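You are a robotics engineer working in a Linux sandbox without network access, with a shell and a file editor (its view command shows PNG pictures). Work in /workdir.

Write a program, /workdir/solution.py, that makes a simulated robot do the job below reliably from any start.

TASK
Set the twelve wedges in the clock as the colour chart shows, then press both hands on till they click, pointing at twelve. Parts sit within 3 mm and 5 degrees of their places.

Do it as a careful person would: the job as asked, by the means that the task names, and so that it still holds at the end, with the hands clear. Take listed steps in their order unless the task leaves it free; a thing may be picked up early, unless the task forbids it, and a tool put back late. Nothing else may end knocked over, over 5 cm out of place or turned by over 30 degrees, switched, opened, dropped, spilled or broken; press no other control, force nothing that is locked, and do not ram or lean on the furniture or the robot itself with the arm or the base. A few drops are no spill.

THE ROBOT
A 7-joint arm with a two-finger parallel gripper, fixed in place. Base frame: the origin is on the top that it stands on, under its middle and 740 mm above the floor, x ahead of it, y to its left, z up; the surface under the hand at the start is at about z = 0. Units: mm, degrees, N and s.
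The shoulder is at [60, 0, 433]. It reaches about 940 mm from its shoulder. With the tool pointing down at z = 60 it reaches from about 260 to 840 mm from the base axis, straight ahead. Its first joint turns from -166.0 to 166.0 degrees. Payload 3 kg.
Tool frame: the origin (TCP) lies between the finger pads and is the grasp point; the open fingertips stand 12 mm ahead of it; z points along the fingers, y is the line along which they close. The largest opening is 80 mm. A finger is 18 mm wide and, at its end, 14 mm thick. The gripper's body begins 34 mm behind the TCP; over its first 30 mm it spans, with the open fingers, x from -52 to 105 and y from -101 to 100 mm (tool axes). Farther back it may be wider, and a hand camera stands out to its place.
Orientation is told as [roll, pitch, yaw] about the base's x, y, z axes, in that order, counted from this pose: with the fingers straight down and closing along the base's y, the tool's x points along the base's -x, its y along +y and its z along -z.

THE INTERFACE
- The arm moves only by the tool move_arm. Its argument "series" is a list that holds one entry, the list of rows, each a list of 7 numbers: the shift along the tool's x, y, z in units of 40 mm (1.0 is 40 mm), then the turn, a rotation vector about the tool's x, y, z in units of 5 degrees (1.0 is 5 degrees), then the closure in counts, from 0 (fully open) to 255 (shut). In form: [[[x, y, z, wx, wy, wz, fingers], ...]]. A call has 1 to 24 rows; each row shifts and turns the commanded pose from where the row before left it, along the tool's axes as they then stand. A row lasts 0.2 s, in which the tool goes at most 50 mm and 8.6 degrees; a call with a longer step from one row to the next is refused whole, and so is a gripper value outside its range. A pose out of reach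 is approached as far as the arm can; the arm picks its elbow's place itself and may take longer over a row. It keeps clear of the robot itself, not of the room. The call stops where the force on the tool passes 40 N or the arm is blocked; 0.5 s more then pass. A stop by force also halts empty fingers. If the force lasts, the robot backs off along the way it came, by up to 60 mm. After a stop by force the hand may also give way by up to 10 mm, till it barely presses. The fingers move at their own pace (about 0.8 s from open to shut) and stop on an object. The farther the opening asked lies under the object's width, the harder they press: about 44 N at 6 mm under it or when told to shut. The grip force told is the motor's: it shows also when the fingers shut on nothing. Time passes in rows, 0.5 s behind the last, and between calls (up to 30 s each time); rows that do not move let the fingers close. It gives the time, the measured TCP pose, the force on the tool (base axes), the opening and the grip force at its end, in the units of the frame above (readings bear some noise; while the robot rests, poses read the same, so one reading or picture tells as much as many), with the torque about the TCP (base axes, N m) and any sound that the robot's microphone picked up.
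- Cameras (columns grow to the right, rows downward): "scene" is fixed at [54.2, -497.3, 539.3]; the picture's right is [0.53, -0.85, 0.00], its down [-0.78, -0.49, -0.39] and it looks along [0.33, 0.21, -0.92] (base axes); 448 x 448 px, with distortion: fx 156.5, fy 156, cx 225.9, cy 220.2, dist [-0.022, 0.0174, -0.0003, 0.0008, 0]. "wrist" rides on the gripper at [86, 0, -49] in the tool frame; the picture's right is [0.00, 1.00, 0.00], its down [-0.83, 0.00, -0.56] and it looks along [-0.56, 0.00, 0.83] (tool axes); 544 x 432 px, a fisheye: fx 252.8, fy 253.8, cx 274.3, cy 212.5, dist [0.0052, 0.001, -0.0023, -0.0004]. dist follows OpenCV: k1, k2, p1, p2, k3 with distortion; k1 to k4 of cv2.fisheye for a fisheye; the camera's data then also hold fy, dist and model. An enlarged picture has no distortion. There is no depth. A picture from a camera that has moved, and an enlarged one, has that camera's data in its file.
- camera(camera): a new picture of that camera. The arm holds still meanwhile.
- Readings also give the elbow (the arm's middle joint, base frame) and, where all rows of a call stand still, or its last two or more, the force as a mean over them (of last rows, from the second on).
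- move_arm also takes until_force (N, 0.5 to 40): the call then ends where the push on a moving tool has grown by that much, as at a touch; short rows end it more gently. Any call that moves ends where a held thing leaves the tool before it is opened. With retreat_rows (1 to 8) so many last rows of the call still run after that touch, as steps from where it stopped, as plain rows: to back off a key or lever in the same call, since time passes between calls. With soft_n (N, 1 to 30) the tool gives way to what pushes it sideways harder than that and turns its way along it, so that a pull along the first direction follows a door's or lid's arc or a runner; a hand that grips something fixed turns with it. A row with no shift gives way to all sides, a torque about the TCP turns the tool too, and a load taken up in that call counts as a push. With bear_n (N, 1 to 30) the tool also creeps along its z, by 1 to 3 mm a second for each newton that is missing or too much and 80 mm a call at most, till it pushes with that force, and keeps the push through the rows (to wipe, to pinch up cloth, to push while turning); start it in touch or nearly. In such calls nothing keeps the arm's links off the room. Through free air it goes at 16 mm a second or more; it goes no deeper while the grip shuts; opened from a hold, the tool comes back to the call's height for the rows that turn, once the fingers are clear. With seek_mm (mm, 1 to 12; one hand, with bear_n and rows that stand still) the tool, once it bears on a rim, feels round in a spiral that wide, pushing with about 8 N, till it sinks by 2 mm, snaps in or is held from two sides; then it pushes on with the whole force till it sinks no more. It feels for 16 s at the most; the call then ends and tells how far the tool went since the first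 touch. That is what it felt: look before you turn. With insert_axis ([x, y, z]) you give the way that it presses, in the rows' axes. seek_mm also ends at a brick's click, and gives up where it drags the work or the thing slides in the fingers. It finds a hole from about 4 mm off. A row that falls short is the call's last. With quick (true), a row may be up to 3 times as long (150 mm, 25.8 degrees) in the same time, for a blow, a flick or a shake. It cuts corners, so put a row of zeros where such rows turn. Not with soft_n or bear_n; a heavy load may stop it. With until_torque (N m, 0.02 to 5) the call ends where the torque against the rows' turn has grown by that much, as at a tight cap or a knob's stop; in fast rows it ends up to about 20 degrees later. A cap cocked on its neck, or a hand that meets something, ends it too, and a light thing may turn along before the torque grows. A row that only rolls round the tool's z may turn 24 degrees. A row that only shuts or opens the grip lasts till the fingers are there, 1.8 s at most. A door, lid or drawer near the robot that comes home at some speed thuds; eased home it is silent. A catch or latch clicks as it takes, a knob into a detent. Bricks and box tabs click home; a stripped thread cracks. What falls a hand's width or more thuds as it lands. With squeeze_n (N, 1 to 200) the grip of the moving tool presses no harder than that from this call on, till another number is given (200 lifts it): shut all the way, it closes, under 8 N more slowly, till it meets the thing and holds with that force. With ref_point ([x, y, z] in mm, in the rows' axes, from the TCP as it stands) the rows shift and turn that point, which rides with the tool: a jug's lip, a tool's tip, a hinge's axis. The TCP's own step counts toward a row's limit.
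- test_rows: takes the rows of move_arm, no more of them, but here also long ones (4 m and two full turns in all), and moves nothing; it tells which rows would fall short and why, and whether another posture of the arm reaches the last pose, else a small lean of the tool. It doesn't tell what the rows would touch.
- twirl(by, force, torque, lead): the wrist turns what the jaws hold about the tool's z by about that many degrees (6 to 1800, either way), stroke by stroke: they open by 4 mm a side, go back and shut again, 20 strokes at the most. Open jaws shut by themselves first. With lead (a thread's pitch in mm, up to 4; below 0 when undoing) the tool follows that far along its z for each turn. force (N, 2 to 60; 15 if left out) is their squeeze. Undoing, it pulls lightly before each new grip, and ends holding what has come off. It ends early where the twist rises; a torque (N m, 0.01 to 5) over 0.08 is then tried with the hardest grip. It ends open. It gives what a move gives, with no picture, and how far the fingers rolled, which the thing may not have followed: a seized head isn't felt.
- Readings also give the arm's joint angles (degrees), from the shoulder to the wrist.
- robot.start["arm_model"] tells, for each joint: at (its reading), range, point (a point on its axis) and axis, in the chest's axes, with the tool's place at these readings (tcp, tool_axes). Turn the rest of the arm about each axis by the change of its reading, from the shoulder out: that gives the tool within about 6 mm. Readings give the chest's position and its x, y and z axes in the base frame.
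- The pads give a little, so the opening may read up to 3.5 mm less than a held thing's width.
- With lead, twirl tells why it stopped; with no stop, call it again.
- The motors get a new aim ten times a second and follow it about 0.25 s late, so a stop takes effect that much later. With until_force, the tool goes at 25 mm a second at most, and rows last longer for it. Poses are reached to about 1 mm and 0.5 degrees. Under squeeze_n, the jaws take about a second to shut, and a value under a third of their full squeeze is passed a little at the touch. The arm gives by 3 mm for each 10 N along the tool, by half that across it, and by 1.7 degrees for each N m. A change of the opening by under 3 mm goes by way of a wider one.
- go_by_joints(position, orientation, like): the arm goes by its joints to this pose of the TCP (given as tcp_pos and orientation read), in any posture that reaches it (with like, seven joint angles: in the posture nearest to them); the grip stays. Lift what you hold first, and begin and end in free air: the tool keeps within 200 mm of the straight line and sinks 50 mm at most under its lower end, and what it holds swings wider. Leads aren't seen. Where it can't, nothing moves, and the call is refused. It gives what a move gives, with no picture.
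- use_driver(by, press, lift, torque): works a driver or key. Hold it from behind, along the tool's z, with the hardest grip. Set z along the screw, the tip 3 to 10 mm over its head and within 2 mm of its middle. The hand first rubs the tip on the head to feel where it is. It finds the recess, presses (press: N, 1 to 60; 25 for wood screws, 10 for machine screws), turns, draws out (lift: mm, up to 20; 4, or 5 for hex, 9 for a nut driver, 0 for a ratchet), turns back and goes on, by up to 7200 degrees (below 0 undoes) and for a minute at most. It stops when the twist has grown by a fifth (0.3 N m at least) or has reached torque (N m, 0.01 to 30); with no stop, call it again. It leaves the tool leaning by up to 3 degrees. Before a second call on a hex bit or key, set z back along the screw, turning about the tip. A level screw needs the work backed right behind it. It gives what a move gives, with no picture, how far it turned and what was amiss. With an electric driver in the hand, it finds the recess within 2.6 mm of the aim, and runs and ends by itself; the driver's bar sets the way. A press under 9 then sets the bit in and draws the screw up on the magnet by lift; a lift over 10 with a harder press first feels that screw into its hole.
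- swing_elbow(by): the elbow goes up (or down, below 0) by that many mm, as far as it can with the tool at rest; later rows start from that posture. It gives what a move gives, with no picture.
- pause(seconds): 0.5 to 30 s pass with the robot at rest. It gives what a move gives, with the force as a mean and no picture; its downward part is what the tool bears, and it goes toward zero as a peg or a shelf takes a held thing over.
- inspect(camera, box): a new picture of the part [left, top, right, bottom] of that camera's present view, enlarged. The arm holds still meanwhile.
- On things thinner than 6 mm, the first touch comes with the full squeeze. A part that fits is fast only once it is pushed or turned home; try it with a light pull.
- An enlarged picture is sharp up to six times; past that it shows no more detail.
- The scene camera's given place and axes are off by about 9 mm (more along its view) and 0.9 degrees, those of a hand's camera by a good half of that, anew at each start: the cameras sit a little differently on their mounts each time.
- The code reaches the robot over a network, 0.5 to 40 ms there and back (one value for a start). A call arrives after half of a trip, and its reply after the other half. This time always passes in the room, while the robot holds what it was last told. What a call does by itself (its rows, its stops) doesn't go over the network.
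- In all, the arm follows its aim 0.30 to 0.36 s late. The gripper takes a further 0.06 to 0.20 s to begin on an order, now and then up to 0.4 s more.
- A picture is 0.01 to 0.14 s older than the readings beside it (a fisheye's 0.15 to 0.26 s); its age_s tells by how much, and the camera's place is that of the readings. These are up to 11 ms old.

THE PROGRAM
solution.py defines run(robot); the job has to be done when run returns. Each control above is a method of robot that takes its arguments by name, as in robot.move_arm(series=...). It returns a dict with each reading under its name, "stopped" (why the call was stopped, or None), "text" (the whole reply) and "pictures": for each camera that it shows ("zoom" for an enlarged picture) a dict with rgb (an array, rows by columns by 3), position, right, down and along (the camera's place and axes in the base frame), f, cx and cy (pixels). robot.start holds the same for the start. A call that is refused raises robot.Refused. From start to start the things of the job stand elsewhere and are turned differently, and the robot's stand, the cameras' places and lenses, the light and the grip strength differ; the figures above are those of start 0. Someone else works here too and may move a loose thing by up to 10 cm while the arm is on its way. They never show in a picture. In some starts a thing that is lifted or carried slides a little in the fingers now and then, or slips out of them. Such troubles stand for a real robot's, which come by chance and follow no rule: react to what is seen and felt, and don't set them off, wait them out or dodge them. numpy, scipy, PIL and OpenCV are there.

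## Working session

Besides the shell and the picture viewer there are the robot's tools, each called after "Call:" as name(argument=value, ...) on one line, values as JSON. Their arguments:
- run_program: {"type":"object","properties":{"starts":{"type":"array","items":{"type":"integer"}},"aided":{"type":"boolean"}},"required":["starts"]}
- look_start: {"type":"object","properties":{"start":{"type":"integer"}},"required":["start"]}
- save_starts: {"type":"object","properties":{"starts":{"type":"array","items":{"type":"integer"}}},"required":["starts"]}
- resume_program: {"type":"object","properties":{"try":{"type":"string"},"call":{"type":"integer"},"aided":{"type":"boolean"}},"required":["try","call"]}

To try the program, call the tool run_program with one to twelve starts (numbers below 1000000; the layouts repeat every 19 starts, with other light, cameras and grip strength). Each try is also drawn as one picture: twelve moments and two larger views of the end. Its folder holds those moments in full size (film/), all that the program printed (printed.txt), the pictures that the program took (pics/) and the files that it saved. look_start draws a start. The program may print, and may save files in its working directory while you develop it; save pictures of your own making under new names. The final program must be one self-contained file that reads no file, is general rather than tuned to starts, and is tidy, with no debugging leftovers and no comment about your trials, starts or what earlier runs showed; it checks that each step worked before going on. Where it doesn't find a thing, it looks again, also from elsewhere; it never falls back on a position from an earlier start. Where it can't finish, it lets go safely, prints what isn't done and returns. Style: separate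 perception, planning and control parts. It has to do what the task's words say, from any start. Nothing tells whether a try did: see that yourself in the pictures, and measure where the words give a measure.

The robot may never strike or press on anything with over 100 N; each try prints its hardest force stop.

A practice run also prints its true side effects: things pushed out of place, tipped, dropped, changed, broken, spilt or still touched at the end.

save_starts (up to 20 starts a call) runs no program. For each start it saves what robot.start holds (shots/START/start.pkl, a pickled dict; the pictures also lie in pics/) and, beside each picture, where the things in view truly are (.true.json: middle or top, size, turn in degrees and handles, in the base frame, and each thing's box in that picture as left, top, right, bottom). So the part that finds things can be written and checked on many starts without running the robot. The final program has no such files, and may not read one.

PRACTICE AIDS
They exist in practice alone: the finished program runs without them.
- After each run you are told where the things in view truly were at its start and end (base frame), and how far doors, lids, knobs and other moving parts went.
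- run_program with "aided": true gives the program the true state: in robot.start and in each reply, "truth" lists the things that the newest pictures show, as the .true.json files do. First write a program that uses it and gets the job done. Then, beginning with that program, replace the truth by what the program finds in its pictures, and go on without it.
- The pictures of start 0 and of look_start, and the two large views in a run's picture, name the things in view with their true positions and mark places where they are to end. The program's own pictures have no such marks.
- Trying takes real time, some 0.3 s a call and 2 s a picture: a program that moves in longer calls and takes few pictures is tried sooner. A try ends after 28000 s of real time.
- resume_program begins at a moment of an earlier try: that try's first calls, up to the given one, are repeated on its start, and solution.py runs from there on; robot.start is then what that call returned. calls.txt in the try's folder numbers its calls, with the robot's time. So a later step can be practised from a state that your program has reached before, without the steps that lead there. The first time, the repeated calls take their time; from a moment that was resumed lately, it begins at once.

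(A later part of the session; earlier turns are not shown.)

Call:
run_program(starts=[39,40,42,43,45,46,47,48,49,50,52,55], aided=true)

```text
start 39: the program ran to its end; ended at 851 s after 485 calls; force stops 0; side effects: none; picture: runs/023_start39/film.png
truly, at the start (base frame, mm): clock dial middle [246.0, 299.0, 25.0], turned 0.0 degrees; yellow wedge middle [205.0, 0.0, 19.0], turned 174.0 degrees; orange wedge middle [230.0, 497.0, 19.0], turned -85.0 degrees; red wedge middle [340.0, -92.0, 19.0], turned -18.0 degrees; pink wedge middle [317.0, 556.0, 19.0], turned -34.0 degrees; purple wedge middle [252.0, 750.0, 11.0], turned -118.0 degrees; blue wedge middle [309.0, 110.0, 19.0], turned 147.0 degrees; teal wedge middle [310.0, 497.0, 19.0], turned -91.0 degrees; green wedge middle [213.0, 97.0, 19.0], turned 35.0 degrees; brown wedge middle [230.0, 599.0, 19.0], turned 40.0 degrees; black wedge middle [310.0, 5.0, 19.0], turned -82.0 degrees; grey wedge middle [344.0, 702.0, 11.0], turned 118.0 degrees; white wedge middle [233.0, -174.0, 11.0], turned 72.0 degrees; minute hand middle [450.0, -6.0, 15.0], turned -108.0 degrees; wedge board middle [315.0, 5.0, 4.0], turned -90.0 degrees; scarf middle [257.0, -321.0, 25.0], its own corners [[241.0, -339.0, 6.0], [223.0, -438.0, 36.0], [202.0, -384.0, 53.0], [360.0, -204.0, 1.0]], 25% lying open
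truly, at the end (base frame, mm): clock dial middle [243.0, 298.0, 25.0], turned -1.0 degrees; yellow wedge middle [245.0, 381.0, 31.0], turned -1.0 degrees; orange wedge middle [290.0, 368.0, 31.0], turned -31.0 degrees; red wedge middle [324.0, 333.0, 31.0], turned -61.0 degrees; pink wedge middle [336.0, 287.0, 31.0], turned -91.0 degrees; purple wedge middle [323.0, 241.0, 31.0], turned -121.0 degrees; blue wedge middle [288.0, 207.0, 31.0], turned -151.0 degrees; teal wedge middle [241.0, 195.0, 31.0], turned 179.0 degrees; green wedge middle [195.0, 208.0, 31.0], turned 149.0 degrees; brown wedge middle [161.0, 243.0, 31.0], turned 119.0 degrees; black wedge middle [150.0, 290.0, 31.0], turned 89.0 degrees; grey wedge middle [162.0, 336.0, 31.0], turned 59.0 degrees; white wedge middle [198.0, 370.0, 31.0], turned 30.0 degrees; hour hand middle [243.0, 302.0, 35.0], turned -1.0 degrees; minute hand middle [243.0, 308.0, 49.0], turned -1.0 degrees; wedge board middle [315.0, 565.0, 4.0], turned -90.0 degrees
The wedge 6 slipped out of the fingers.
The wedge 9 slipped out of the fingers.
The hour hand slipped out of the fingers.
Done: all parts sit within 0.7 mm and 1.0 degrees of their places; both hands clicked.
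calls 485 sim 851 real 1044 cpu 116

start 40: the program ran to its end; ended at 950 s after 533 calls; force stops 0; side effects: none; picture: runs/023_start40/film.png
truly, at the start (base frame, mm): clock dial middle [325.0, -15.0, 25.0], turned -90.0 degrees; yellow wedge middle [187.0, -293.0, 18.0], turned 59.0 degrees; orange wedge middle [210.0, 211.0, 19.0], turned -91.0 degrees; red wedge middle [372.0, -460.0, 11.0], turned 152.0 degrees; pink wedge middle [296.0, 271.0, 19.0], turned -99.0 degrees; purple wedge middle [248.0, 376.0, 19.0], turned -155.0 degrees; blue wedge middle [309.0, -219.0, 19.0], turned -89.0 degrees; teal wedge middle [314.0, 166.0, 19.0], turned 25.0 degrees; green wedge middle [130.0, -213.0, 11.0], turned 38.0 degrees; brown wedge middle [216.0, 279.0, 19.0], turned -103.0 degrees; black wedge middle [313.0, -287.0, 19.0], turned -79.0 degrees; grey wedge middle [316.0, 362.0, 19.0], turned 64.0 degrees; white wedge middle [108.0, -448.0, 11.0], turned -134.0 degrees; hour hand middle [436.0, 307.0, 14.0], turned -51.0 degrees; minute hand middle [394.0, -244.0, 15.0], turned 88.0 degrees; colour chart middle [586.0, 130.0, 133.0], turned -88.0 degrees
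truly, at the end (base frame, mm): clock dial middle [322.0, -16.0, 25.0], turned -89.0 degrees; yellow wedge middle [406.0, -14.0, 31.0], turned -89.0 degrees; orange wedge middle [393.0, -61.0, 31.0], turned -119.0 degrees; red wedge middle [360.0, -96.0, 31.0], turned -149.0 degrees; pink wedge middle [314.0, -109.0, 31.0], turned -179.0 degrees; purple wedge middle [267.0, -97.0, 31.0], turned 151.0 degrees; blue wedge middle [233.0, -64.0, 31.0], turned 121.0 degrees; teal wedge middle [219.0, -18.0, 31.0], turned 91.0 degrees; green wedge middle [231.0, 30.0, 31.0], turned 61.0 degrees; brown wedge middle [264.0, 64.0, 31.0], turned 31.0 degrees; black wedge middle [311.0, 77.0, 31.0], turned 0.0 degrees; grey wedge middle [358.0, 65.0, 31.0], turned -30.0 degrees; white wedge middle [392.0, 32.0, 31.0], turned -60.0 degrees; hour hand middle [326.0, -15.0, 35.0], turned -88.0 degrees; minute hand middle [333.0, -16.0, 49.0], turned -90.0 degrees; wedge board middle [318.0, -287.0, 4.0], turned -87.0 degrees
Done: all parts sit within 0.8 mm and 1.7 degrees of their places; both hands clicked.
calls 533 sim 950 real 1232 cpu 141

start 42: the program ran to its end; ended at 834 s after 487 calls; force stops 0; side effects: none; picture: runs/023_start42/film.png
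truly, at the start (base frame, mm): clock dial middle [292.0, 276.0, 25.0], turned -80.0 degrees; yellow wedge middle [243.0, 3.0, 19.0], turned -85.0 degrees; orange wedge middle [230.0, 508.0, 19.0], turned -86.0 degrees; red wedge middle [353.0, -84.0, 19.0], turned 8.0 degrees; pink wedge middle [346.0, 578.0, 19.0], turned 171.0 degrees; purple wedge middle [246.0, 674.0, 19.0], turned 87.0 degrees; blue wedge middle [376.0, 65.0, 19.0], turned 123.0 degrees; teal wedge middle [323.0, 481.0, 19.0], turned -18.0 degrees; green wedge middle [196.0, 65.0, 17.0], turned -62.0 degrees; brown wedge middle [231.0, 576.0, 19.0], turned -98.0 degrees; black wedge middle [327.0, -11.0, 19.0], turned -56.0 degrees; grey wedge middle [415.0, 621.0, 19.0], turned -20.0 degrees; white wedge middle [344.0, -156.0, 11.0], turned 105.0 degrees; hour hand middle [444.0, 540.0, 13.0], turned 90.0 degrees; minute hand middle [589.0, 7.0, 7.0], turned 151.0 degrees; wedge board middle [316.0, 575.0, 4.0], turned -91.0 degrees
truly, at the end (base frame, mm): clock dial middle [291.0, 274.0, 25.0], turned -80.0 degrees; yellow wedge middle [373.0, 288.0, 31.0], turned -81.0 degrees; orange wedge middle [368.0, 240.0, 31.0], turned -110.0 degrees; red wedge middle [341.0, 201.0, 31.0], turned -140.0 degrees; pink wedge middle [297.0, 181.0, 31.0], turned -170.0 degrees; purple wedge middle [249.0, 185.0, 31.0], turned 159.0 degrees; blue wedge middle [210.0, 214.0, 31.0], turned 131.0 degrees; teal wedge middle [189.0, 257.0, 31.0], turned 99.0 degrees; green wedge middle [194.0, 306.0, 31.0], turned 69.0 degrees; brown wedge middle [222.0, 344.0, 31.0], turned 39.0 degrees; black wedge middle [266.0, 365.0, 31.0], turned 9.0 degrees; grey wedge middle [314.0, 360.0, 31.0], turned -21.0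 degrees; white wedge middle [353.0, 332.0, 31.0], turned -51.0 degrees; hour hand middle [295.0, 276.0, 35.0], turned -79.0 degrees; minute hand middle [301.0, 276.0, 49.0], turned -81.0 degrees; wedge board middle [316.0, 575.0, 4.0], turned -91.0 degrees
The hour hand slipped out of the fingers.
Done: all parts sit within 0.7 mm and 2.3 degrees of their places; both hands clicked.
calls 487 sim 834 real 1049 cpu 111

start 43: the program ran to its end; ended at 784 s after 418 calls; force stops 0; side effects: none; picture: runs/023_start43/film.png
truly, at the start (base frame, mm): clock dial middle [325.0, 185.0, 25.0], turned -90.0 degrees; yellow wedge middle [239.0, -131.0, 19.0], turned 103.0 degrees; orange wedge middle [236.0, 353.0, 18.0], turned -133.0 degrees; red wedge middle [379.0, -180.0, 19.0], turned -122.0 degrees; pink wedge middle [320.0, 492.0, 19.0], turned -18.0 degrees; purple wedge middle [230.0, 533.0, 19.0], turned -97.0 degrees; blue wedge middle [356.0, 1.0, 19.0], turned -27.0 degrees; teal wedge middle [333.0, 368.0, 19.0], turned 176.0 degrees; green wedge middle [185.0, 8.0, 11.0], turned -178.0 degrees; brown wedge middle [230.0, 465.0, 19.0], turned -97.0 degrees; black wedge middle [327.0, -83.0, 19.0], turned -165.0 degrees; grey wedge middle [286.0, 606.0, 11.0], turned 173.0 degrees; white wedge middle [279.0, -198.0, 19.0], turned 51.0 degrees; hour hand middle [402.0, 462.0, 14.0], turned -30.0 degrees; minute hand middle [411.0, -91.0, 15.0], turned 135.0 degrees; wedge board middle [314.0, -103.0, 4.0], turned -81.0 degrees
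truly, at the end (base frame, mm): clock dial middle [324.0, 184.0, 25.0], turned -90.0 degrees; yellow wedge middle [407.0, 184.0, 31.0], turned -91.0 degrees; orange wedge middle [394.0, 137.0, 31.0], turned -120.0 degrees; red wedge middle [359.0, 103.0, 31.0], turned -150.0 degrees; pink wedge middle [313.0, 92.0, 31.0], turned 179.0 degrees; purple wedge middle [267.0, 104.0, 31.0], turned 150.0 degrees; blue wedge middle [233.0, 139.0, 31.0], turned 120.0 degrees; teal wedge middle [221.0, 185.0, 31.0], turned 89.0 degrees; green wedge middle [185.0, 8.0, 11.0], turned -178.0 degrees; brown wedge middle [268.0, 265.0, 31.0], turned 30.0 degrees; black wedge middle [314.0, 277.0, 31.0], turned -1.0 degrees; grey wedge middle [361.0, 265.0, 31.0], turned -30.0 degrees; white wedge middle [395.0, 230.0, 31.0], turned -60.0 degrees; hour hand middle [402.0, 462.0, 14.0], turned -30.0 degrees; minute hand middle [411.0, -91.0, 15.0], turned 135.0 degrees; wedge board middle [315.0, 465.0, 4.0], turned -90.0 degrees
Not done: wedge 7, hour hand, minute hand not in place.
calls 418 sim 784 real 1107 cpu 188

start 45: the program ran to its end; ended at 756 s after 457 calls; force stops 0; side effects: none; picture: runs/023_start45/film.png
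truly, at the start (base frame, mm): clock dial middle [370.0, 34.0, 25.0], turned 142.0 degrees; yellow wedge middle [146.0, -160.0, 19.0], turned 177.0 degrees; orange wedge middle [514.0, 189.0, 19.0], turned -130.0 degrees; red wedge middle [208.0, -321.0, 19.0], turned -20.0 degrees; pink wedge middle [648.0, 198.0, 19.0], turned -126.0 degrees; purple wedge middle [692.0, 340.0, 11.0], turned 121.0 degrees; blue wedge middle [328.0, -212.0, 19.0], turned 137.0 degrees; teal wedge middle [576.0, 110.0, 19.0], turned -21.0 degrees; green wedge middle [199.0, -95.0, 19.0], turned -112.0 degrees; brown wedge middle [562.0, 237.0, 19.0], turned -142.0 degrees; black wedge middle [271.0, -261.0, 19.0], turned 73.0 degrees; grey wedge middle [750.0, 262.0, 11.0], turned 46.0 degrees; white wedge middle [69.0, -262.0, 11.0], turned 107.0 degrees; hour hand middle [723.0, 139.0, 14.0], turned 143.0 degrees; minute hand middle [501.0, -357.0, 7.0], turned -13.0 degrees; wedge board middle [226.0, -219.0, 4.0], turned -135.0 degrees
truly, at the end (base frame, mm): clock dial middle [369.0, 34.0, 25.0], turned 142.0 degrees; yellow wedge middle [318.0, -32.0, 31.0], turned 142.0 degrees; orange wedge middle [289.0, 7.0, 31.0], turned 112.0 degrees; red wedge middle [283.0, 54.0, 31.0], turned 82.0 degrees; pink wedge middle [302.0, 99.0, 31.0], turned 52.0 degrees; purple wedge middle [340.0, 128.0, 31.0], turned 22.0 degrees; blue wedge middle [388.0, 134.0, 31.0], turned -8.0 degrees; teal wedge middle [432.0, 115.0, 31.0], turned -38.0 degrees; green wedge middle [461.0, 77.0, 31.0], turned -68.0 degrees; brown wedge middle [467.0, 29.0, 31.0], turned -98.0 degrees; black wedge middle [448.0, -15.0, 31.0], turned -128.0 degrees; grey wedge middle [410.0, -44.0, 31.0],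 turned -158.0 degrees; white wedge middle [363.0, -51.0, 31.0], turned 172.0 degrees; hour hand middle [367.0, 31.0, 35.0], turned 143.0 degrees; minute hand middle [363.0, 26.0, 49.0], turned 143.0 degrees; wedge board middle [622.0, 177.0, 4.0], turned -135.0 degrees
The wedge 2 slipped out of the fingers.
The wedge 4 slipped out of the fingers.
Done: all parts sit within 0.6 mm and 1.0 degrees of their places; both hands clicked.
calls 457 sim 756 real 919 cpu 80

start 46: the program ran to its end; ended at 1028 s after 588 calls; force stops 0; side effects: none; picture: runs/023_start46/film.png
truly, at the start (base frame, mm): clock dial middle [325.0, 185.0, 25.0], turned -90.0 degrees; yellow wedge middle [192.0, -163.0, 17.0], turned 100.0 degrees; orange wedge middle [230.0, 397.0, 19.0], turned -85.0 degrees; red wedge middle [304.0, -231.0, 16.0], turned 8.0 degrees; pink wedge middle [310.0, 465.0, 19.0], turned -93.0 degrees; purple wedge middle [390.0, 647.0, 11.0], turned -174.0 degrees; blue wedge middle [305.0, 4.0, 17.0], turned -154.0 degrees; teal wedge middle [307.0, 347.0, 16.0], turned -173.0 degrees; green wedge middle [239.0, -14.0, 19.0], turned 174.0 degrees; brown wedge middle [252.0, 482.0, 19.0], turned -90.0 degrees; black wedge middle [287.0, -125.0, 19.0], turned 143.0 degrees; grey wedge middle [418.0, 546.0, 19.0], turned 75.0 degrees; white wedge middle [198.0, -289.0, 11.0], turned 74.0 degrees; hour hand middle [443.0, 389.0, 13.0], turned 145.0 degrees; minute hand middle [429.0, -118.0, 15.0], turned 83.0 degrees; colour chart middle [597.0, 465.0, 133.0], turned -89.0 degrees
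truly, at the end (base frame, mm): clock dial middle [324.0, 185.0, 25.0], turned -90.0 degrees; yellow wedge middle [407.0, 185.0, 31.0], turned -90.0 degrees; orange wedge middle [395.0, 138.0, 31.0], turned -120.0 degrees; red wedge middle [360.0, 105.0, 31.0], turned -150.0 degrees; pink wedge middle [313.0, 92.0, 31.0], turned -180.0 degrees; purple wedge middle [267.0, 104.0, 31.0], turned 150.0 degrees; blue wedge middle [233.0, 139.0, 31.0], turned 120.0 degrees; teal wedge middle [221.0, 185.0, 31.0], turned 90.0 degrees; green wedge middle [233.0, 231.0, 31.0], turned 60.0 degrees; brown wedge middle [267.0, 265.0, 31.0], turned 30.0 degrees; black wedge middle [314.0, 278.0, 31.0], turned 0.0 degrees; grey wedge middle [360.0, 266.0, 31.0], turned -31.0 degrees; white wedge middle [394.0, 231.0, 31.0], turned -61.0 degrees; hour hand middle [328.0, 185.0, 35.0], turned -89.0 degrees; minute hand middle [334.0, 185.0, 49.0], turned -89.0 degrees; wedge board middle [315.0, 465.0, 4.0], turned -90.0 degrees
Done: all parts sit within 0.5 mm and 1.2 degrees of their places; both hands clicked.
calls 588 sim 1028 real 1270 cpu 161

start 47: the program ran to its end; ended at 1243 s after 702 calls; force stops 0; side effects: none; picture: runs/023_start47/film.png
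truly, at the start (base frame, mm): clock dial middle [356.0, -85.0, 25.0], turned -131.0 degrees; yellow wedge middle [132.0, -213.0, 19.0], turned 72.0 degrees; orange wedge middle [446.0, 140.0, 19.0], turned -138.0 degrees; red wedge middle [87.0, -441.0, 11.0], turned 86.0 degrees; pink wedge middle [548.0, 116.0, 19.0], turned -147.0 degrees; purple wedge middle [556.0, 204.0, 19.0], turned -58.0 degrees; blue wedge middle [199.0, -241.0, 19.0], turned -138.0 degrees; teal wedge middle [494.0, 76.0, 19.0], turned -145.0 degrees; green wedge middle [178.0, -167.0, 19.0], turned -146.0 degrees; brown wedge middle [500.0, 180.0, 19.0], turned -150.0 degrees; black wedge middle [150.0, -289.0, 19.0], turned -128.0 degrees; grey wedge middle [667.0, 157.0, 15.0], turned -157.0 degrees; white wedge middle [26.0, -323.0, 17.0], turned 128.0 degrees; hour hand middle [649.0, 20.0, 14.0], turned -119.0 degrees; minute hand middle [265.0, -348.0, 22.0], turned 28.0 degrees; colour chart middle [681.0, -160.0, 133.0], turned -136.0 degrees
truly, at the end (base frame, mm): clock dial middle [356.0, -84.0, 25.0], turned -131.0 degrees; yellow wedge middle [419.0, -138.0, 31.0], turned -130.0 degrees; orange wedge middle [379.0, -165.0, 31.0], turned -161.0 degrees; red wedge middle [332.0, -169.0, 31.0], turned 169.0 degrees; pink wedge middle [288.0, -148.0, 31.0], turned 140.0 degrees; purple wedge middle [260.0, -109.0, 31.0], turned 109.0 degrees; blue wedge middle [257.0, -61.0, 31.0], turned 79.0 degrees; teal wedge middle [277.0, -17.0, 31.0], turned 50.0 degrees; green wedge middle [318.0, 10.0, 31.0], turned 20.0 degrees; brown wedge middle [365.0, 14.0, 31.0], turned -11.0 degrees; black wedge middle [409.0, -7.0, 31.0], turned -41.0 degrees; grey wedge middle [435.0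, -47.0, 31.0], turned -71.0 degrees; white wedge middle [440.0, -95.0, 31.0], turned -101.0 degrees; hour hand middle [359.0, -87.0, 35.0], turned -131.0 degrees; minute hand middle [364.0, -91.0, 49.0], turned -131.0 degrees; wedge board middle [551.0, 112.0, 4.0], turned -143.0 degrees
Done: all parts sit within 0.6 mm and 0.5 degrees of their places; both hands clicked.
calls 702 sim 1243 real 1480 cpu 179

start 48: the program ran to its end; ended at 1248 s after 704 calls; force stops 0; side effects: none; picture: runs/023_start48/film.png
truly, at the start (base frame, mm): clock dial middle [247.0, -200.0, 25.0], turned 92.0 degrees; yellow wedge middle [124.0, -523.0, 11.0], turned -56.0 degrees; orange wedge middle [230.0, -3.0, 19.0], turned -85.0 degrees; red wedge middle [261.0, -665.0, 11.0], turned -157.0 degrees; pink wedge middle [295.0, 123.0, 19.0], turned 64.0 degrees; purple wedge middle [249.0, 244.0, 11.0], turned -168.0 degrees; blue wedge middle [310.0, -427.0, 19.0], turned -92.0 degrees; teal wedge middle [381.0, -9.0, 19.0], turned 146.0 degrees; green wedge middle [171.0, -431.0, 15.0], turned -80.0 degrees; brown wedge middle [221.0, 126.0, 19.0], turned -11.0 degrees; black wedge middle [310.0, -495.0, 19.0], turned -82.0 degrees; grey wedge middle [391.0, 207.0, 11.0], turned -82.0 degrees; white wedge middle [149.0, -609.0, 11.0], turned -123.0 degrees; hour hand middle [418.0, 85.0, 14.0], turned -169.0 degrees; minute hand middle [405.0, -472.0, 15.0], turned 61.0 degrees; wedge board middle [315.0, -495.0, 4.0], turned -90.0 degrees
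truly, at the end (base frame, mm): clock dial middle [244.0, -202.0, 25.0], turned 93.0 degrees; yellow wedge middle [161.0, -206.0, 31.0], turned 93.0 degrees; orange wedge middle [170.0, -159.0, 31.0], turned 63.0 degrees; red wedge middle [203.0, -123.0, 31.0], turned 33.0 degrees; pink wedge middle [249.0, -108.0, 31.0], turned 3.0 degrees; purple wedge middle [296.0, -118.0, 31.0], turned -27.0 degrees; blue wedge middle [331.0, -150.0, 31.0], turned -57.0 degrees; teal wedge middle [347.0, -197.0, 31.0], turned -87.0 degrees; green wedge middle [336.0, -243.0, 31.0], turned -117.0 degrees; brown wedge middle [305.0, -279.0, 31.0], turned -147.0 degrees; black wedge middle [259.0, -294.0, 31.0], turned -177.0 degrees; grey wedge middle [212.0, -285.0, 31.0], turned 153.0 degrees; white wedge middle [176.0, -252.0, 31.0], turned 123.0 degrees; hour hand middle [240.0, -202.0, 35.0], turned 94.0 degrees; minute hand middle [234.0, -202.0, 49.0], turned 93.0 degrees; wedge board middle [315.0, -495.0, 4.0], turned -90.0 degrees
Done: all parts sit within 0.7 mm and 1.1 degrees of their places; both hands clicked.
calls 704 sim 1248 real 1496 cpu 197

start 49: the program ran to its end; ended at 782 s after 472 calls; force stops 0; side effects: none; picture: runs/023_start49/film.png
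truly, at the start (base frame, mm): clock dial middle [499.0, -81.0, 25.0], turned -41.0 degrees; yellow wedge middle [575.0, -396.0, 11.0], turned -5.0 degrees; orange wedge middle [306.0, 19.0, 19.0], turned -40.0 degrees; red wedge middle [794.0, -387.0, 11.0], turned 46.0 degrees; pink wedge middle [315.0, 124.0, 19.0], turned -48.0 degrees; purple wedge middle [173.0, 152.0, 16.0], turned -118.0 degrees; blue wedge middle [689.0, -167.0, 18.0], turned 51.0 degrees; teal wedge middle [359.0, 57.0, 19.0], turned 125.0 degrees; green wedge middle [547.0, -322.0, 11.0], turned 41.0 degrees; brown wedge middle [258.0, 67.0, 19.0], turned -52.0 degrees; black wedge middle [757.0, -216.0, 19.0], turned -172.0 degrees; grey wedge middle [295.0, 204.0, 19.0], turned 18.0 degrees; white wedge middle [489.0, -428.0, 11.0], turned 42.0 degrees; hour hand middle [425.0, 217.0, 11.0], turned -72.0 degrees; minute hand middle [861.0, -210.0, 15.0], turned -32.0 degrees
truly, at the end (base frame, mm): clock dial middle [498.0, -81.0, 25.0], turned -40.0 degrees; yellow wedge middle [551.0, -18.0, 31.0], turned -40.0 degrees; orange wedge middle [578.0, -57.0, 31.0], turned -70.0 degrees; red wedge middle [583.0, -106.0, 31.0], turned -101.0 degrees; pink wedge middle [562.0, -148.0, 31.0], turned -130.0 degrees; purple wedge middle [523.0, -176.0, 31.0], turned -161.0 degrees; blue wedge middle [475.0, -180.0, 31.0], turned 170.0 degrees; teal wedge middle [431.0, -160.0, 31.0], turned 139.0 degrees; green wedge middle [404.0, -121.0, 31.0], turned 110.0 degrees; brown wedge middle [400.0, -72.0, 31.0], turned 79.0 degrees; black wedge middle [420.0, -29.0, 31.0], turned 50.0 degrees; grey wedge middle [460.0, -1.0, 31.0], turned 20.0 degrees; white wedge middle [508.0, 2.0,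 31.0], turned -11.0 degrees; hour hand middle [500.0, -78.0, 35.0], turned -38.0 degrees; minute hand middle [504.0, -73.0, 49.0], turned -40.0 degrees; wedge board middle [750.0, -257.0, 4.0], turned -56.0 degrees
Done: all parts sit within 0.7 mm and 2.3 degrees of their places; both hands clicked.
calls 472 sim 782 real 985 cpu 112

start 50: the program ran to its end; ended at 1653 s after 742 calls; force stops 0; side effects: none; picture: runs/023_start50/film.png
truly, at the start (base frame, mm): clock dial middle [270.0, 182.0, 25.0], turned 86.0 degrees; yellow wedge middle [172.0, -143.0, 16.0], turned -59.0 degrees; orange wedge middle [225.0, 399.0, 19.0], turned 105.0 degrees; red wedge middle [341.0, -260.0, 11.0], turned -11.0 degrees; pink wedge middle [308.0, 514.0, 19.0], turned -15.0 degrees; purple wedge middle [236.0, 591.0, 19.0], turned -20.0 degrees; blue wedge middle [310.0, -18.0, 19.0], turned -93.0 degrees; teal wedge middle [301.0, 410.0, 19.0], turned -102.0 degrees; green wedge middle [178.0, -36.0, 16.0], turned -83.0 degrees; brown wedge middle [233.0, 523.0, 19.0], turned 131.0 degrees; black wedge middle [293.0, -101.0, 19.0], turned 70.0 degrees; grey wedge middle [310.0, 599.0, 17.0], turned 24.0 degrees; white wedge middle [150.0, -246.0, 11.0], turned 49.0 degrees; hour hand middle [423.0, 428.0, 14.0], turned -36.0 degrees; minute hand middle [383.0, -115.0, 15.0], turned -52.0 degrees; colour chart middle [590.0, 405.0, 133.0], turned -90.0 degrees
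truly, at the end (base frame, mm): clock dial middle [269.0, 184.0, 25.0], turned 86.0 degrees; yellow wedge middle [186.0, 191.0, 31.0], turned 86.0 degrees; orange wedge middle [202.0, 235.0, 31.0], turned 55.0 degrees; red wedge middle [239.0, 267.0, 31.0], turned 25.0 degrees; pink wedge middle [287.0, 276.0, 31.0], turned -4.0 degrees; purple wedge middle [332.0, 260.0, 31.0], turned -34.0 degrees; blue wedge middle [363.0, 223.0, 31.0], turned -65.0 degrees; teal wedge middle [372.0, 176.0, 31.0], turned -95.0 degrees; green wedge middle [153.0, 49.0, 11.0], turned -110.0 degrees; brown wedge middle [320.0, 100.0, 31.0], turned -154.0 degrees; black wedge middle [500.0, -120.0, 11.0], turned 167.0 degrees; grey wedge middle [500.0, 40.0, 11.0], turned -176.0 degrees; white wedge middle [195.0, 142.0, 31.0], turned 115.0 degrees; hour hand middle [423.0, 428.0, 14.0], turned -36.0 degrees; minute hand middle [383.0, -115.0, 15.0], turned -52.0 degrees; wedge board middle [314.0, -86.0, 4.0], turned -91.0 degrees
Not done: wedge 7, wedge 9, wedge 10, hour hand, minute hand not in place.
calls 742 sim 1653 real 2016 cpu 493

start 52: the program ran to its end; ended at 1026 s after 583 calls; force stops 0; side effects: none; picture: runs/023_start52/film.png
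truly, at the start (base frame, mm): clock dial middle [306.0, 179.0, 25.0], turned -94.0 degrees; yellow wedge middle [169.0, -116.0, 14.0], turned -174.0 degrees; orange wedge middle [230.0, 397.0, 19.0], turned -85.0 degrees; red wedge middle [426.0, -252.0, 11.0], turned 138.0 degrees; pink wedge middle [310.0, 465.0, 19.0], turned -93.0 degrees; purple wedge middle [226.0, 619.0, 11.0], turned -118.0 degrees; blue wedge middle [301.0, -2.0, 19.0], turned 9.0 degrees; teal wedge middle [364.0, 349.0, 15.0], turned 80.0 degrees; green wedge middle [167.0, -20.0, 14.0], turned -87.0 degrees; brown wedge middle [230.0, 465.0, 19.0], turned -97.0 degrees; black wedge middle [321.0, -105.0, 19.0], turned 42.0 degrees; grey wedge middle [289.0, 597.0, 11.0], turned 4.0 degrees; white wedge middle [83.0, -228.0, 11.0], turned -15.0 degrees; minute hand middle [397.0, -166.0, 15.0], turned 130.0 degrees; wedge board middle [315.0, -95.0, 4.0], turned -90.0 degrees; scarf middle [257.0, -421.0, 25.0], its own corners [[241.0, -439.0, 6.0], [223.0, -538.0, 36.0], [202.0, -484.0, 53.0], [360.0, -304.0, 1.0]], 25% lying open
truly, at the end (base frame, mm): clock dial middle [306.0, 179.0, 25.0], turned -93.0 degrees; yellow wedge middle [389.0, 174.0, 31.0], turned -94.0 degrees; orange wedge middle [374.0, 129.0, 31.0], turned -123.0 degrees; red wedge middle [338.0, 97.0, 31.0], turned -153.0 degrees; pink wedge middle [290.0, 87.0, 31.0], turned 177.0 degrees; purple wedge middle [245.0, 103.0, 31.0], turned 147.0 degrees; blue wedge middle [213.0, 138.0, 31.0], turned 116.0 degrees; teal wedge middle [203.0, 185.0, 31.0], turned 86.0 degrees; green wedge middle [219.0, 231.0, 31.0], turned -124.0 degrees; brown wedge middle [255.0, 263.0, 31.0], turned 27.0 degrees; black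 wedge middle [302.0, 273.0, 31.0], turned -4.0 degrees; grey wedge middle [348.0, 258.0, 31.0], turned -33.0 degrees; white wedge middle [380.0, 222.0, 31.0], turned -63.0 degrees; hour hand middle [310.0, 179.0, 35.0], turned -95.0 degrees; minute hand middle [317.0, 179.0, 49.0], turned -93.0 degrees; wedge board middle [315.0, -95.0, 4.0], turned -90.0 degrees
Done: all parts sit within 0.6 mm and 1.6 degrees of their places; both hands clicked.
calls 583 sim 1026 real 1270 cpu 169

start 55: the program ran to its end; ended at 895 s after 512 calls; force stops 0; side effects: none; picture: runs/023_start55/film.png
truly, at the start (base frame, mm): clock dial middle [297.0, -422.0, 25.0], turned -99.0 degrees; yellow wedge middle [241.0, -702.0, 19.0], turned -91.0 degrees; orange wedge middle [254.0, -201.0, 19.0], turned -117.0 degrees; red wedge middle [325.0, -798.0, 19.0], turned 11.0 degrees; pink wedge middle [307.0, -134.0, 19.0], turned -93.0 degrees; purple wedge middle [270.0, 31.0, 11.0], turned -64.0 degrees; blue wedge middle [328.0, -643.0, 19.0], turned -98.0 degrees; teal wedge middle [357.0, -213.0, 19.0], turned -156.0 degrees; green wedge middle [137.0, -636.0, 11.0], turned 71.0 degrees; brown wedge middle [227.0, -135.0, 19.0], turned -97.0 degrees; black wedge middle [336.0, -708.0, 19.0], turned 2.0 degrees; grey wedge middle [345.0, -14.0, 16.0], turned -128.0 degrees; white wedge middle [131.0, -714.0, 11.0], turned 65.0 degrees; hour hand middle [411.0, -106.0, 14.0], turned -7.0 degrees; minute hand middle [421.0, -715.0, 15.0], turned -111.0 degrees; colour chart middle [584.0, -263.0, 133.0], turned -93.0 degrees
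truly, at the end (base frame, mm): clock dial middle [296.0, -421.0, 25.0], turned -98.0 degrees; yellow wedge middle [378.0, -433.0, 31.0], turned -98.0 degrees; orange wedge middle [359.0, -477.0, 31.0], turned -128.0 degrees; red wedge middle [320.0, -506.0, 31.0], turned -158.0 degrees; pink wedge middle [273.0, -512.0, 31.0], turned 172.0 degrees; purple wedge middle [228.0, -493.0, 31.0], turned 142.0 degrees; blue wedge middle [199.0, -454.0, 31.0], turned 111.0 degrees; teal wedge middle [194.0, -406.0, 31.0], turned 82.0 degrees; green wedge middle [213.0, -362.0, 31.0], turned 52.0 degrees; brown wedge middle [251.0, -333.0, 31.0], turned 22.0 degrees; black wedge middle [299.0, -327.0, 31.0], turned -8.0 degrees; grey wedge middle [344.0, -346.0, 31.0], turned -38.0 degrees; white wedge middle [372.0, -385.0, 31.0], turned -68.0 degrees; hour hand middle [299.0, -417.0, 35.0], turned -77.0 degrees; minute hand middle [421.0, -715.0, 15.0], turned -111.0 degrees; wedge board middle [326.0, -711.0, 4.0], turned -96.0 degrees
Not done: hour hand, minute hand not in place.
calls 512 sim 895 real 1185 cpu 155
```

```bash
cd /workdir
python tv.py 023_start43 | cut -c1-200 | awk 'NR<26 || NR>1' | head -70; echo; python tv.py 023_start55 400 | cut -c1-220
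```

```text
29 <tune_camera [2.1 1.53 -4.35 -0.55 -0.2 0.21] [0.3 4.3 1.5] dial [314.3 185.1 -0.] 0.0
29 >examine [317.2 504.6] 154.04 0 <found wed.91 wed.94 wed.90 wed.90 wed.76 hou.91
38 >examine [343.4 -129.8] 154.45 0 <found wed.76 wed.94 wed.93 wed.90 wed.94 wed.90 min.86
47 >examine [240. 350.] 110 0 <found wed.76 wed.85
56 >examine [183. 2.] 110 0
66 <fit_dial Fit(0.64,181) d[0.13 -0.19 -0. 0.01]
66 <fit_dial Fit(0.64,181) d[0.13 -0.19 -0. 0.01] <found wed.76 wed.74
66 >examine [453. 182.] 110 0 <found wed.76 wed.74
75 >examine [285.3 605.8 11.] 110 -25 <found wed.74
84 >examine [184.6 7.8 11.] 110 -25
96 <fit_dial Fit(0.78,204) d[-0.89 -1.61 -0. -0.04] <found 
96 wedge 6 (w31 open51 lean8 at[333. 370. 32.]) c48
104 !REFUSED go_by_joints it found no way there; nothing moved
106 !REFUSED go_by_joints it found no way there; nothing moved
110 <fit_held Fit(0.82,40) d[0. 0.04 -0.65 -0.03 0.09 0.66] OK
117 wedge 5 (w44 open64 lean30 at[348. 4. 34.]) c44
131 <lower_into err[0.64 0.1 4.15] rot[0.38 0.21 -0.15] lean30
134 <feel_for_opening True OK
138 wedge 1 (w44 open64 lean15 at[235. 350. 28.]) c18 OK
156 wedge 2 (w44 open64 lean0 at[378. -180. 30.]) c6
169 <lower_into err[0.13 0.36 5.43] rot[-0.2 -0.45 0.19] lean0
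195 <feel_for_opening True OK
199 wedge 3 (w44 open64 lean0 at[319. 492. 30.]) c8
210 <fit_held Fit(0.90,42) d[1.14 -0.03 -0.86 -0.01 2.01 -0.01]
213 <lower_into err[0.32 0.32 6.22] rot[-0.1 0.21 0.16] lean2
223 <feel_for_opening True OK
228 wedge 4 (w44 open64 lean7 at[230. 535. 32.]) c21 OK
247 wedge 8 (w44 open64 lean0 at[229. 465. 30.]) c11 OK
265 wedge 9 (w44 open64 lean0 at[326. -83. 30.]) c12 OK
282 wedge 10 (w44 open64 lean0 at[285. 606. 22.]) c16
295 <lower_into err[0.58 0.13 4.35] rot[-0. 0.33 0.1] lean0
299 <feel_for_opening True OK
303 wedge 11 (w44 open64 lean0 at[279. -198. 30.]) c13 OK
320 wedge 12 (w44 open64 lean23 at[239. -136. 33.]) c27
330 <fit_held Fit(0.75,42) d[0.02 0.04 -0.45 -0. 0.02 0.]
333 <lower_into err[0.35 -0.07 3.64] rot[-0.03 0.12 -0.16] lean22
379 <feel_for_opening False
380 >correct_depth -2.37
382 <fit_held Fit(0.97,42) d[-1.8 0.15 1.8 0.01 -0.81 0.01] OK
391 >examine [313.2 185.2 -0.] 150 <found 
400 >examine [313.4 184.1 -0.] 150 <found 
409 >examine [313.4 184.3 -0.] 150 <found 
418 end

435 <feel_for_opening False
436 >correct_depth -1.91
438 <fit_held Fit(0.91,39) d[-3.04 -0.05 2.16 -0.36 -2.8 -0.77] OK
446 >examine [286.1 -420.6 -0.] 150 <found 
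455 hour hand (w18 open38 lean8 at[409. -118. 25.]) c17
465 <fit_held Fit(0.72,22) d[-0. -0.02 0.03 -2.74 0.01 20.89]
465 <fit_dial Fit(0.79,77) d[0.69 -0.02 0. -0.05]
468 <fit_held Fit(0.82,22) d[-0.01 -0.02 0.05 0.01 0.01 0.]
468 <fit_dial Fit(0.79,75) d[-0.26 0.21 0. -0.01]
471 ~move_arm stopped in row 13: touch ['heard: snap'] [287.9, -418.4, 47.1] F[0.8, -3.3, -1.5]
475 <fit_dial Fit(0.75,43) d[-1. 0.46 0. -0.]
475 >examine [285.3 -419.7 35.] 190 <found hou.88
484 <check_seated hour hand fitted=False [-0.15 -0.21 -0.01 0.01 -0.01 0.57]
485 >examine [285.6 -419.4 -0.] 150 <found 
494 >examine [285.9 -419.5 -0.] 150 <found 
503 >examine [285.9 -419.6 -0.] 150 <found 
512 end
```

```bash
cd /workdir && ls && wc -l src/*.py
```

```text
__pycache__
build.sh
dev.json
devlib.py
devtools.py
e1.py
e2.py
e3.py
ed.py
fitdial.py
fitdial2.py
mont.py
montage.py
pics
runs
shots
sol.py
solution.py
src
src_018
src_023
start0
t_b.py
t_c.py
t_cal.py
t_col.py
t_col2.py
t_col3.py
t_col4.py
t_col5.py
t_col6.py
t_col7.py
t_common.py
t_dial.py
t_map.py
t_parts.py
t_plan.py
t_pockets.py
t_scr.py
t_state.py
t_survey.py
t_why.py
t_why2.py
t_why3.py
t_x.py
t_y.py
tri.py
tv.py
v
   289 src/10_geometry.py
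   751 src/20_perception.py
   694 src/30_planning.py
   619 src/40_control.py
     6 src/dev_tail.py
  2359 total
```

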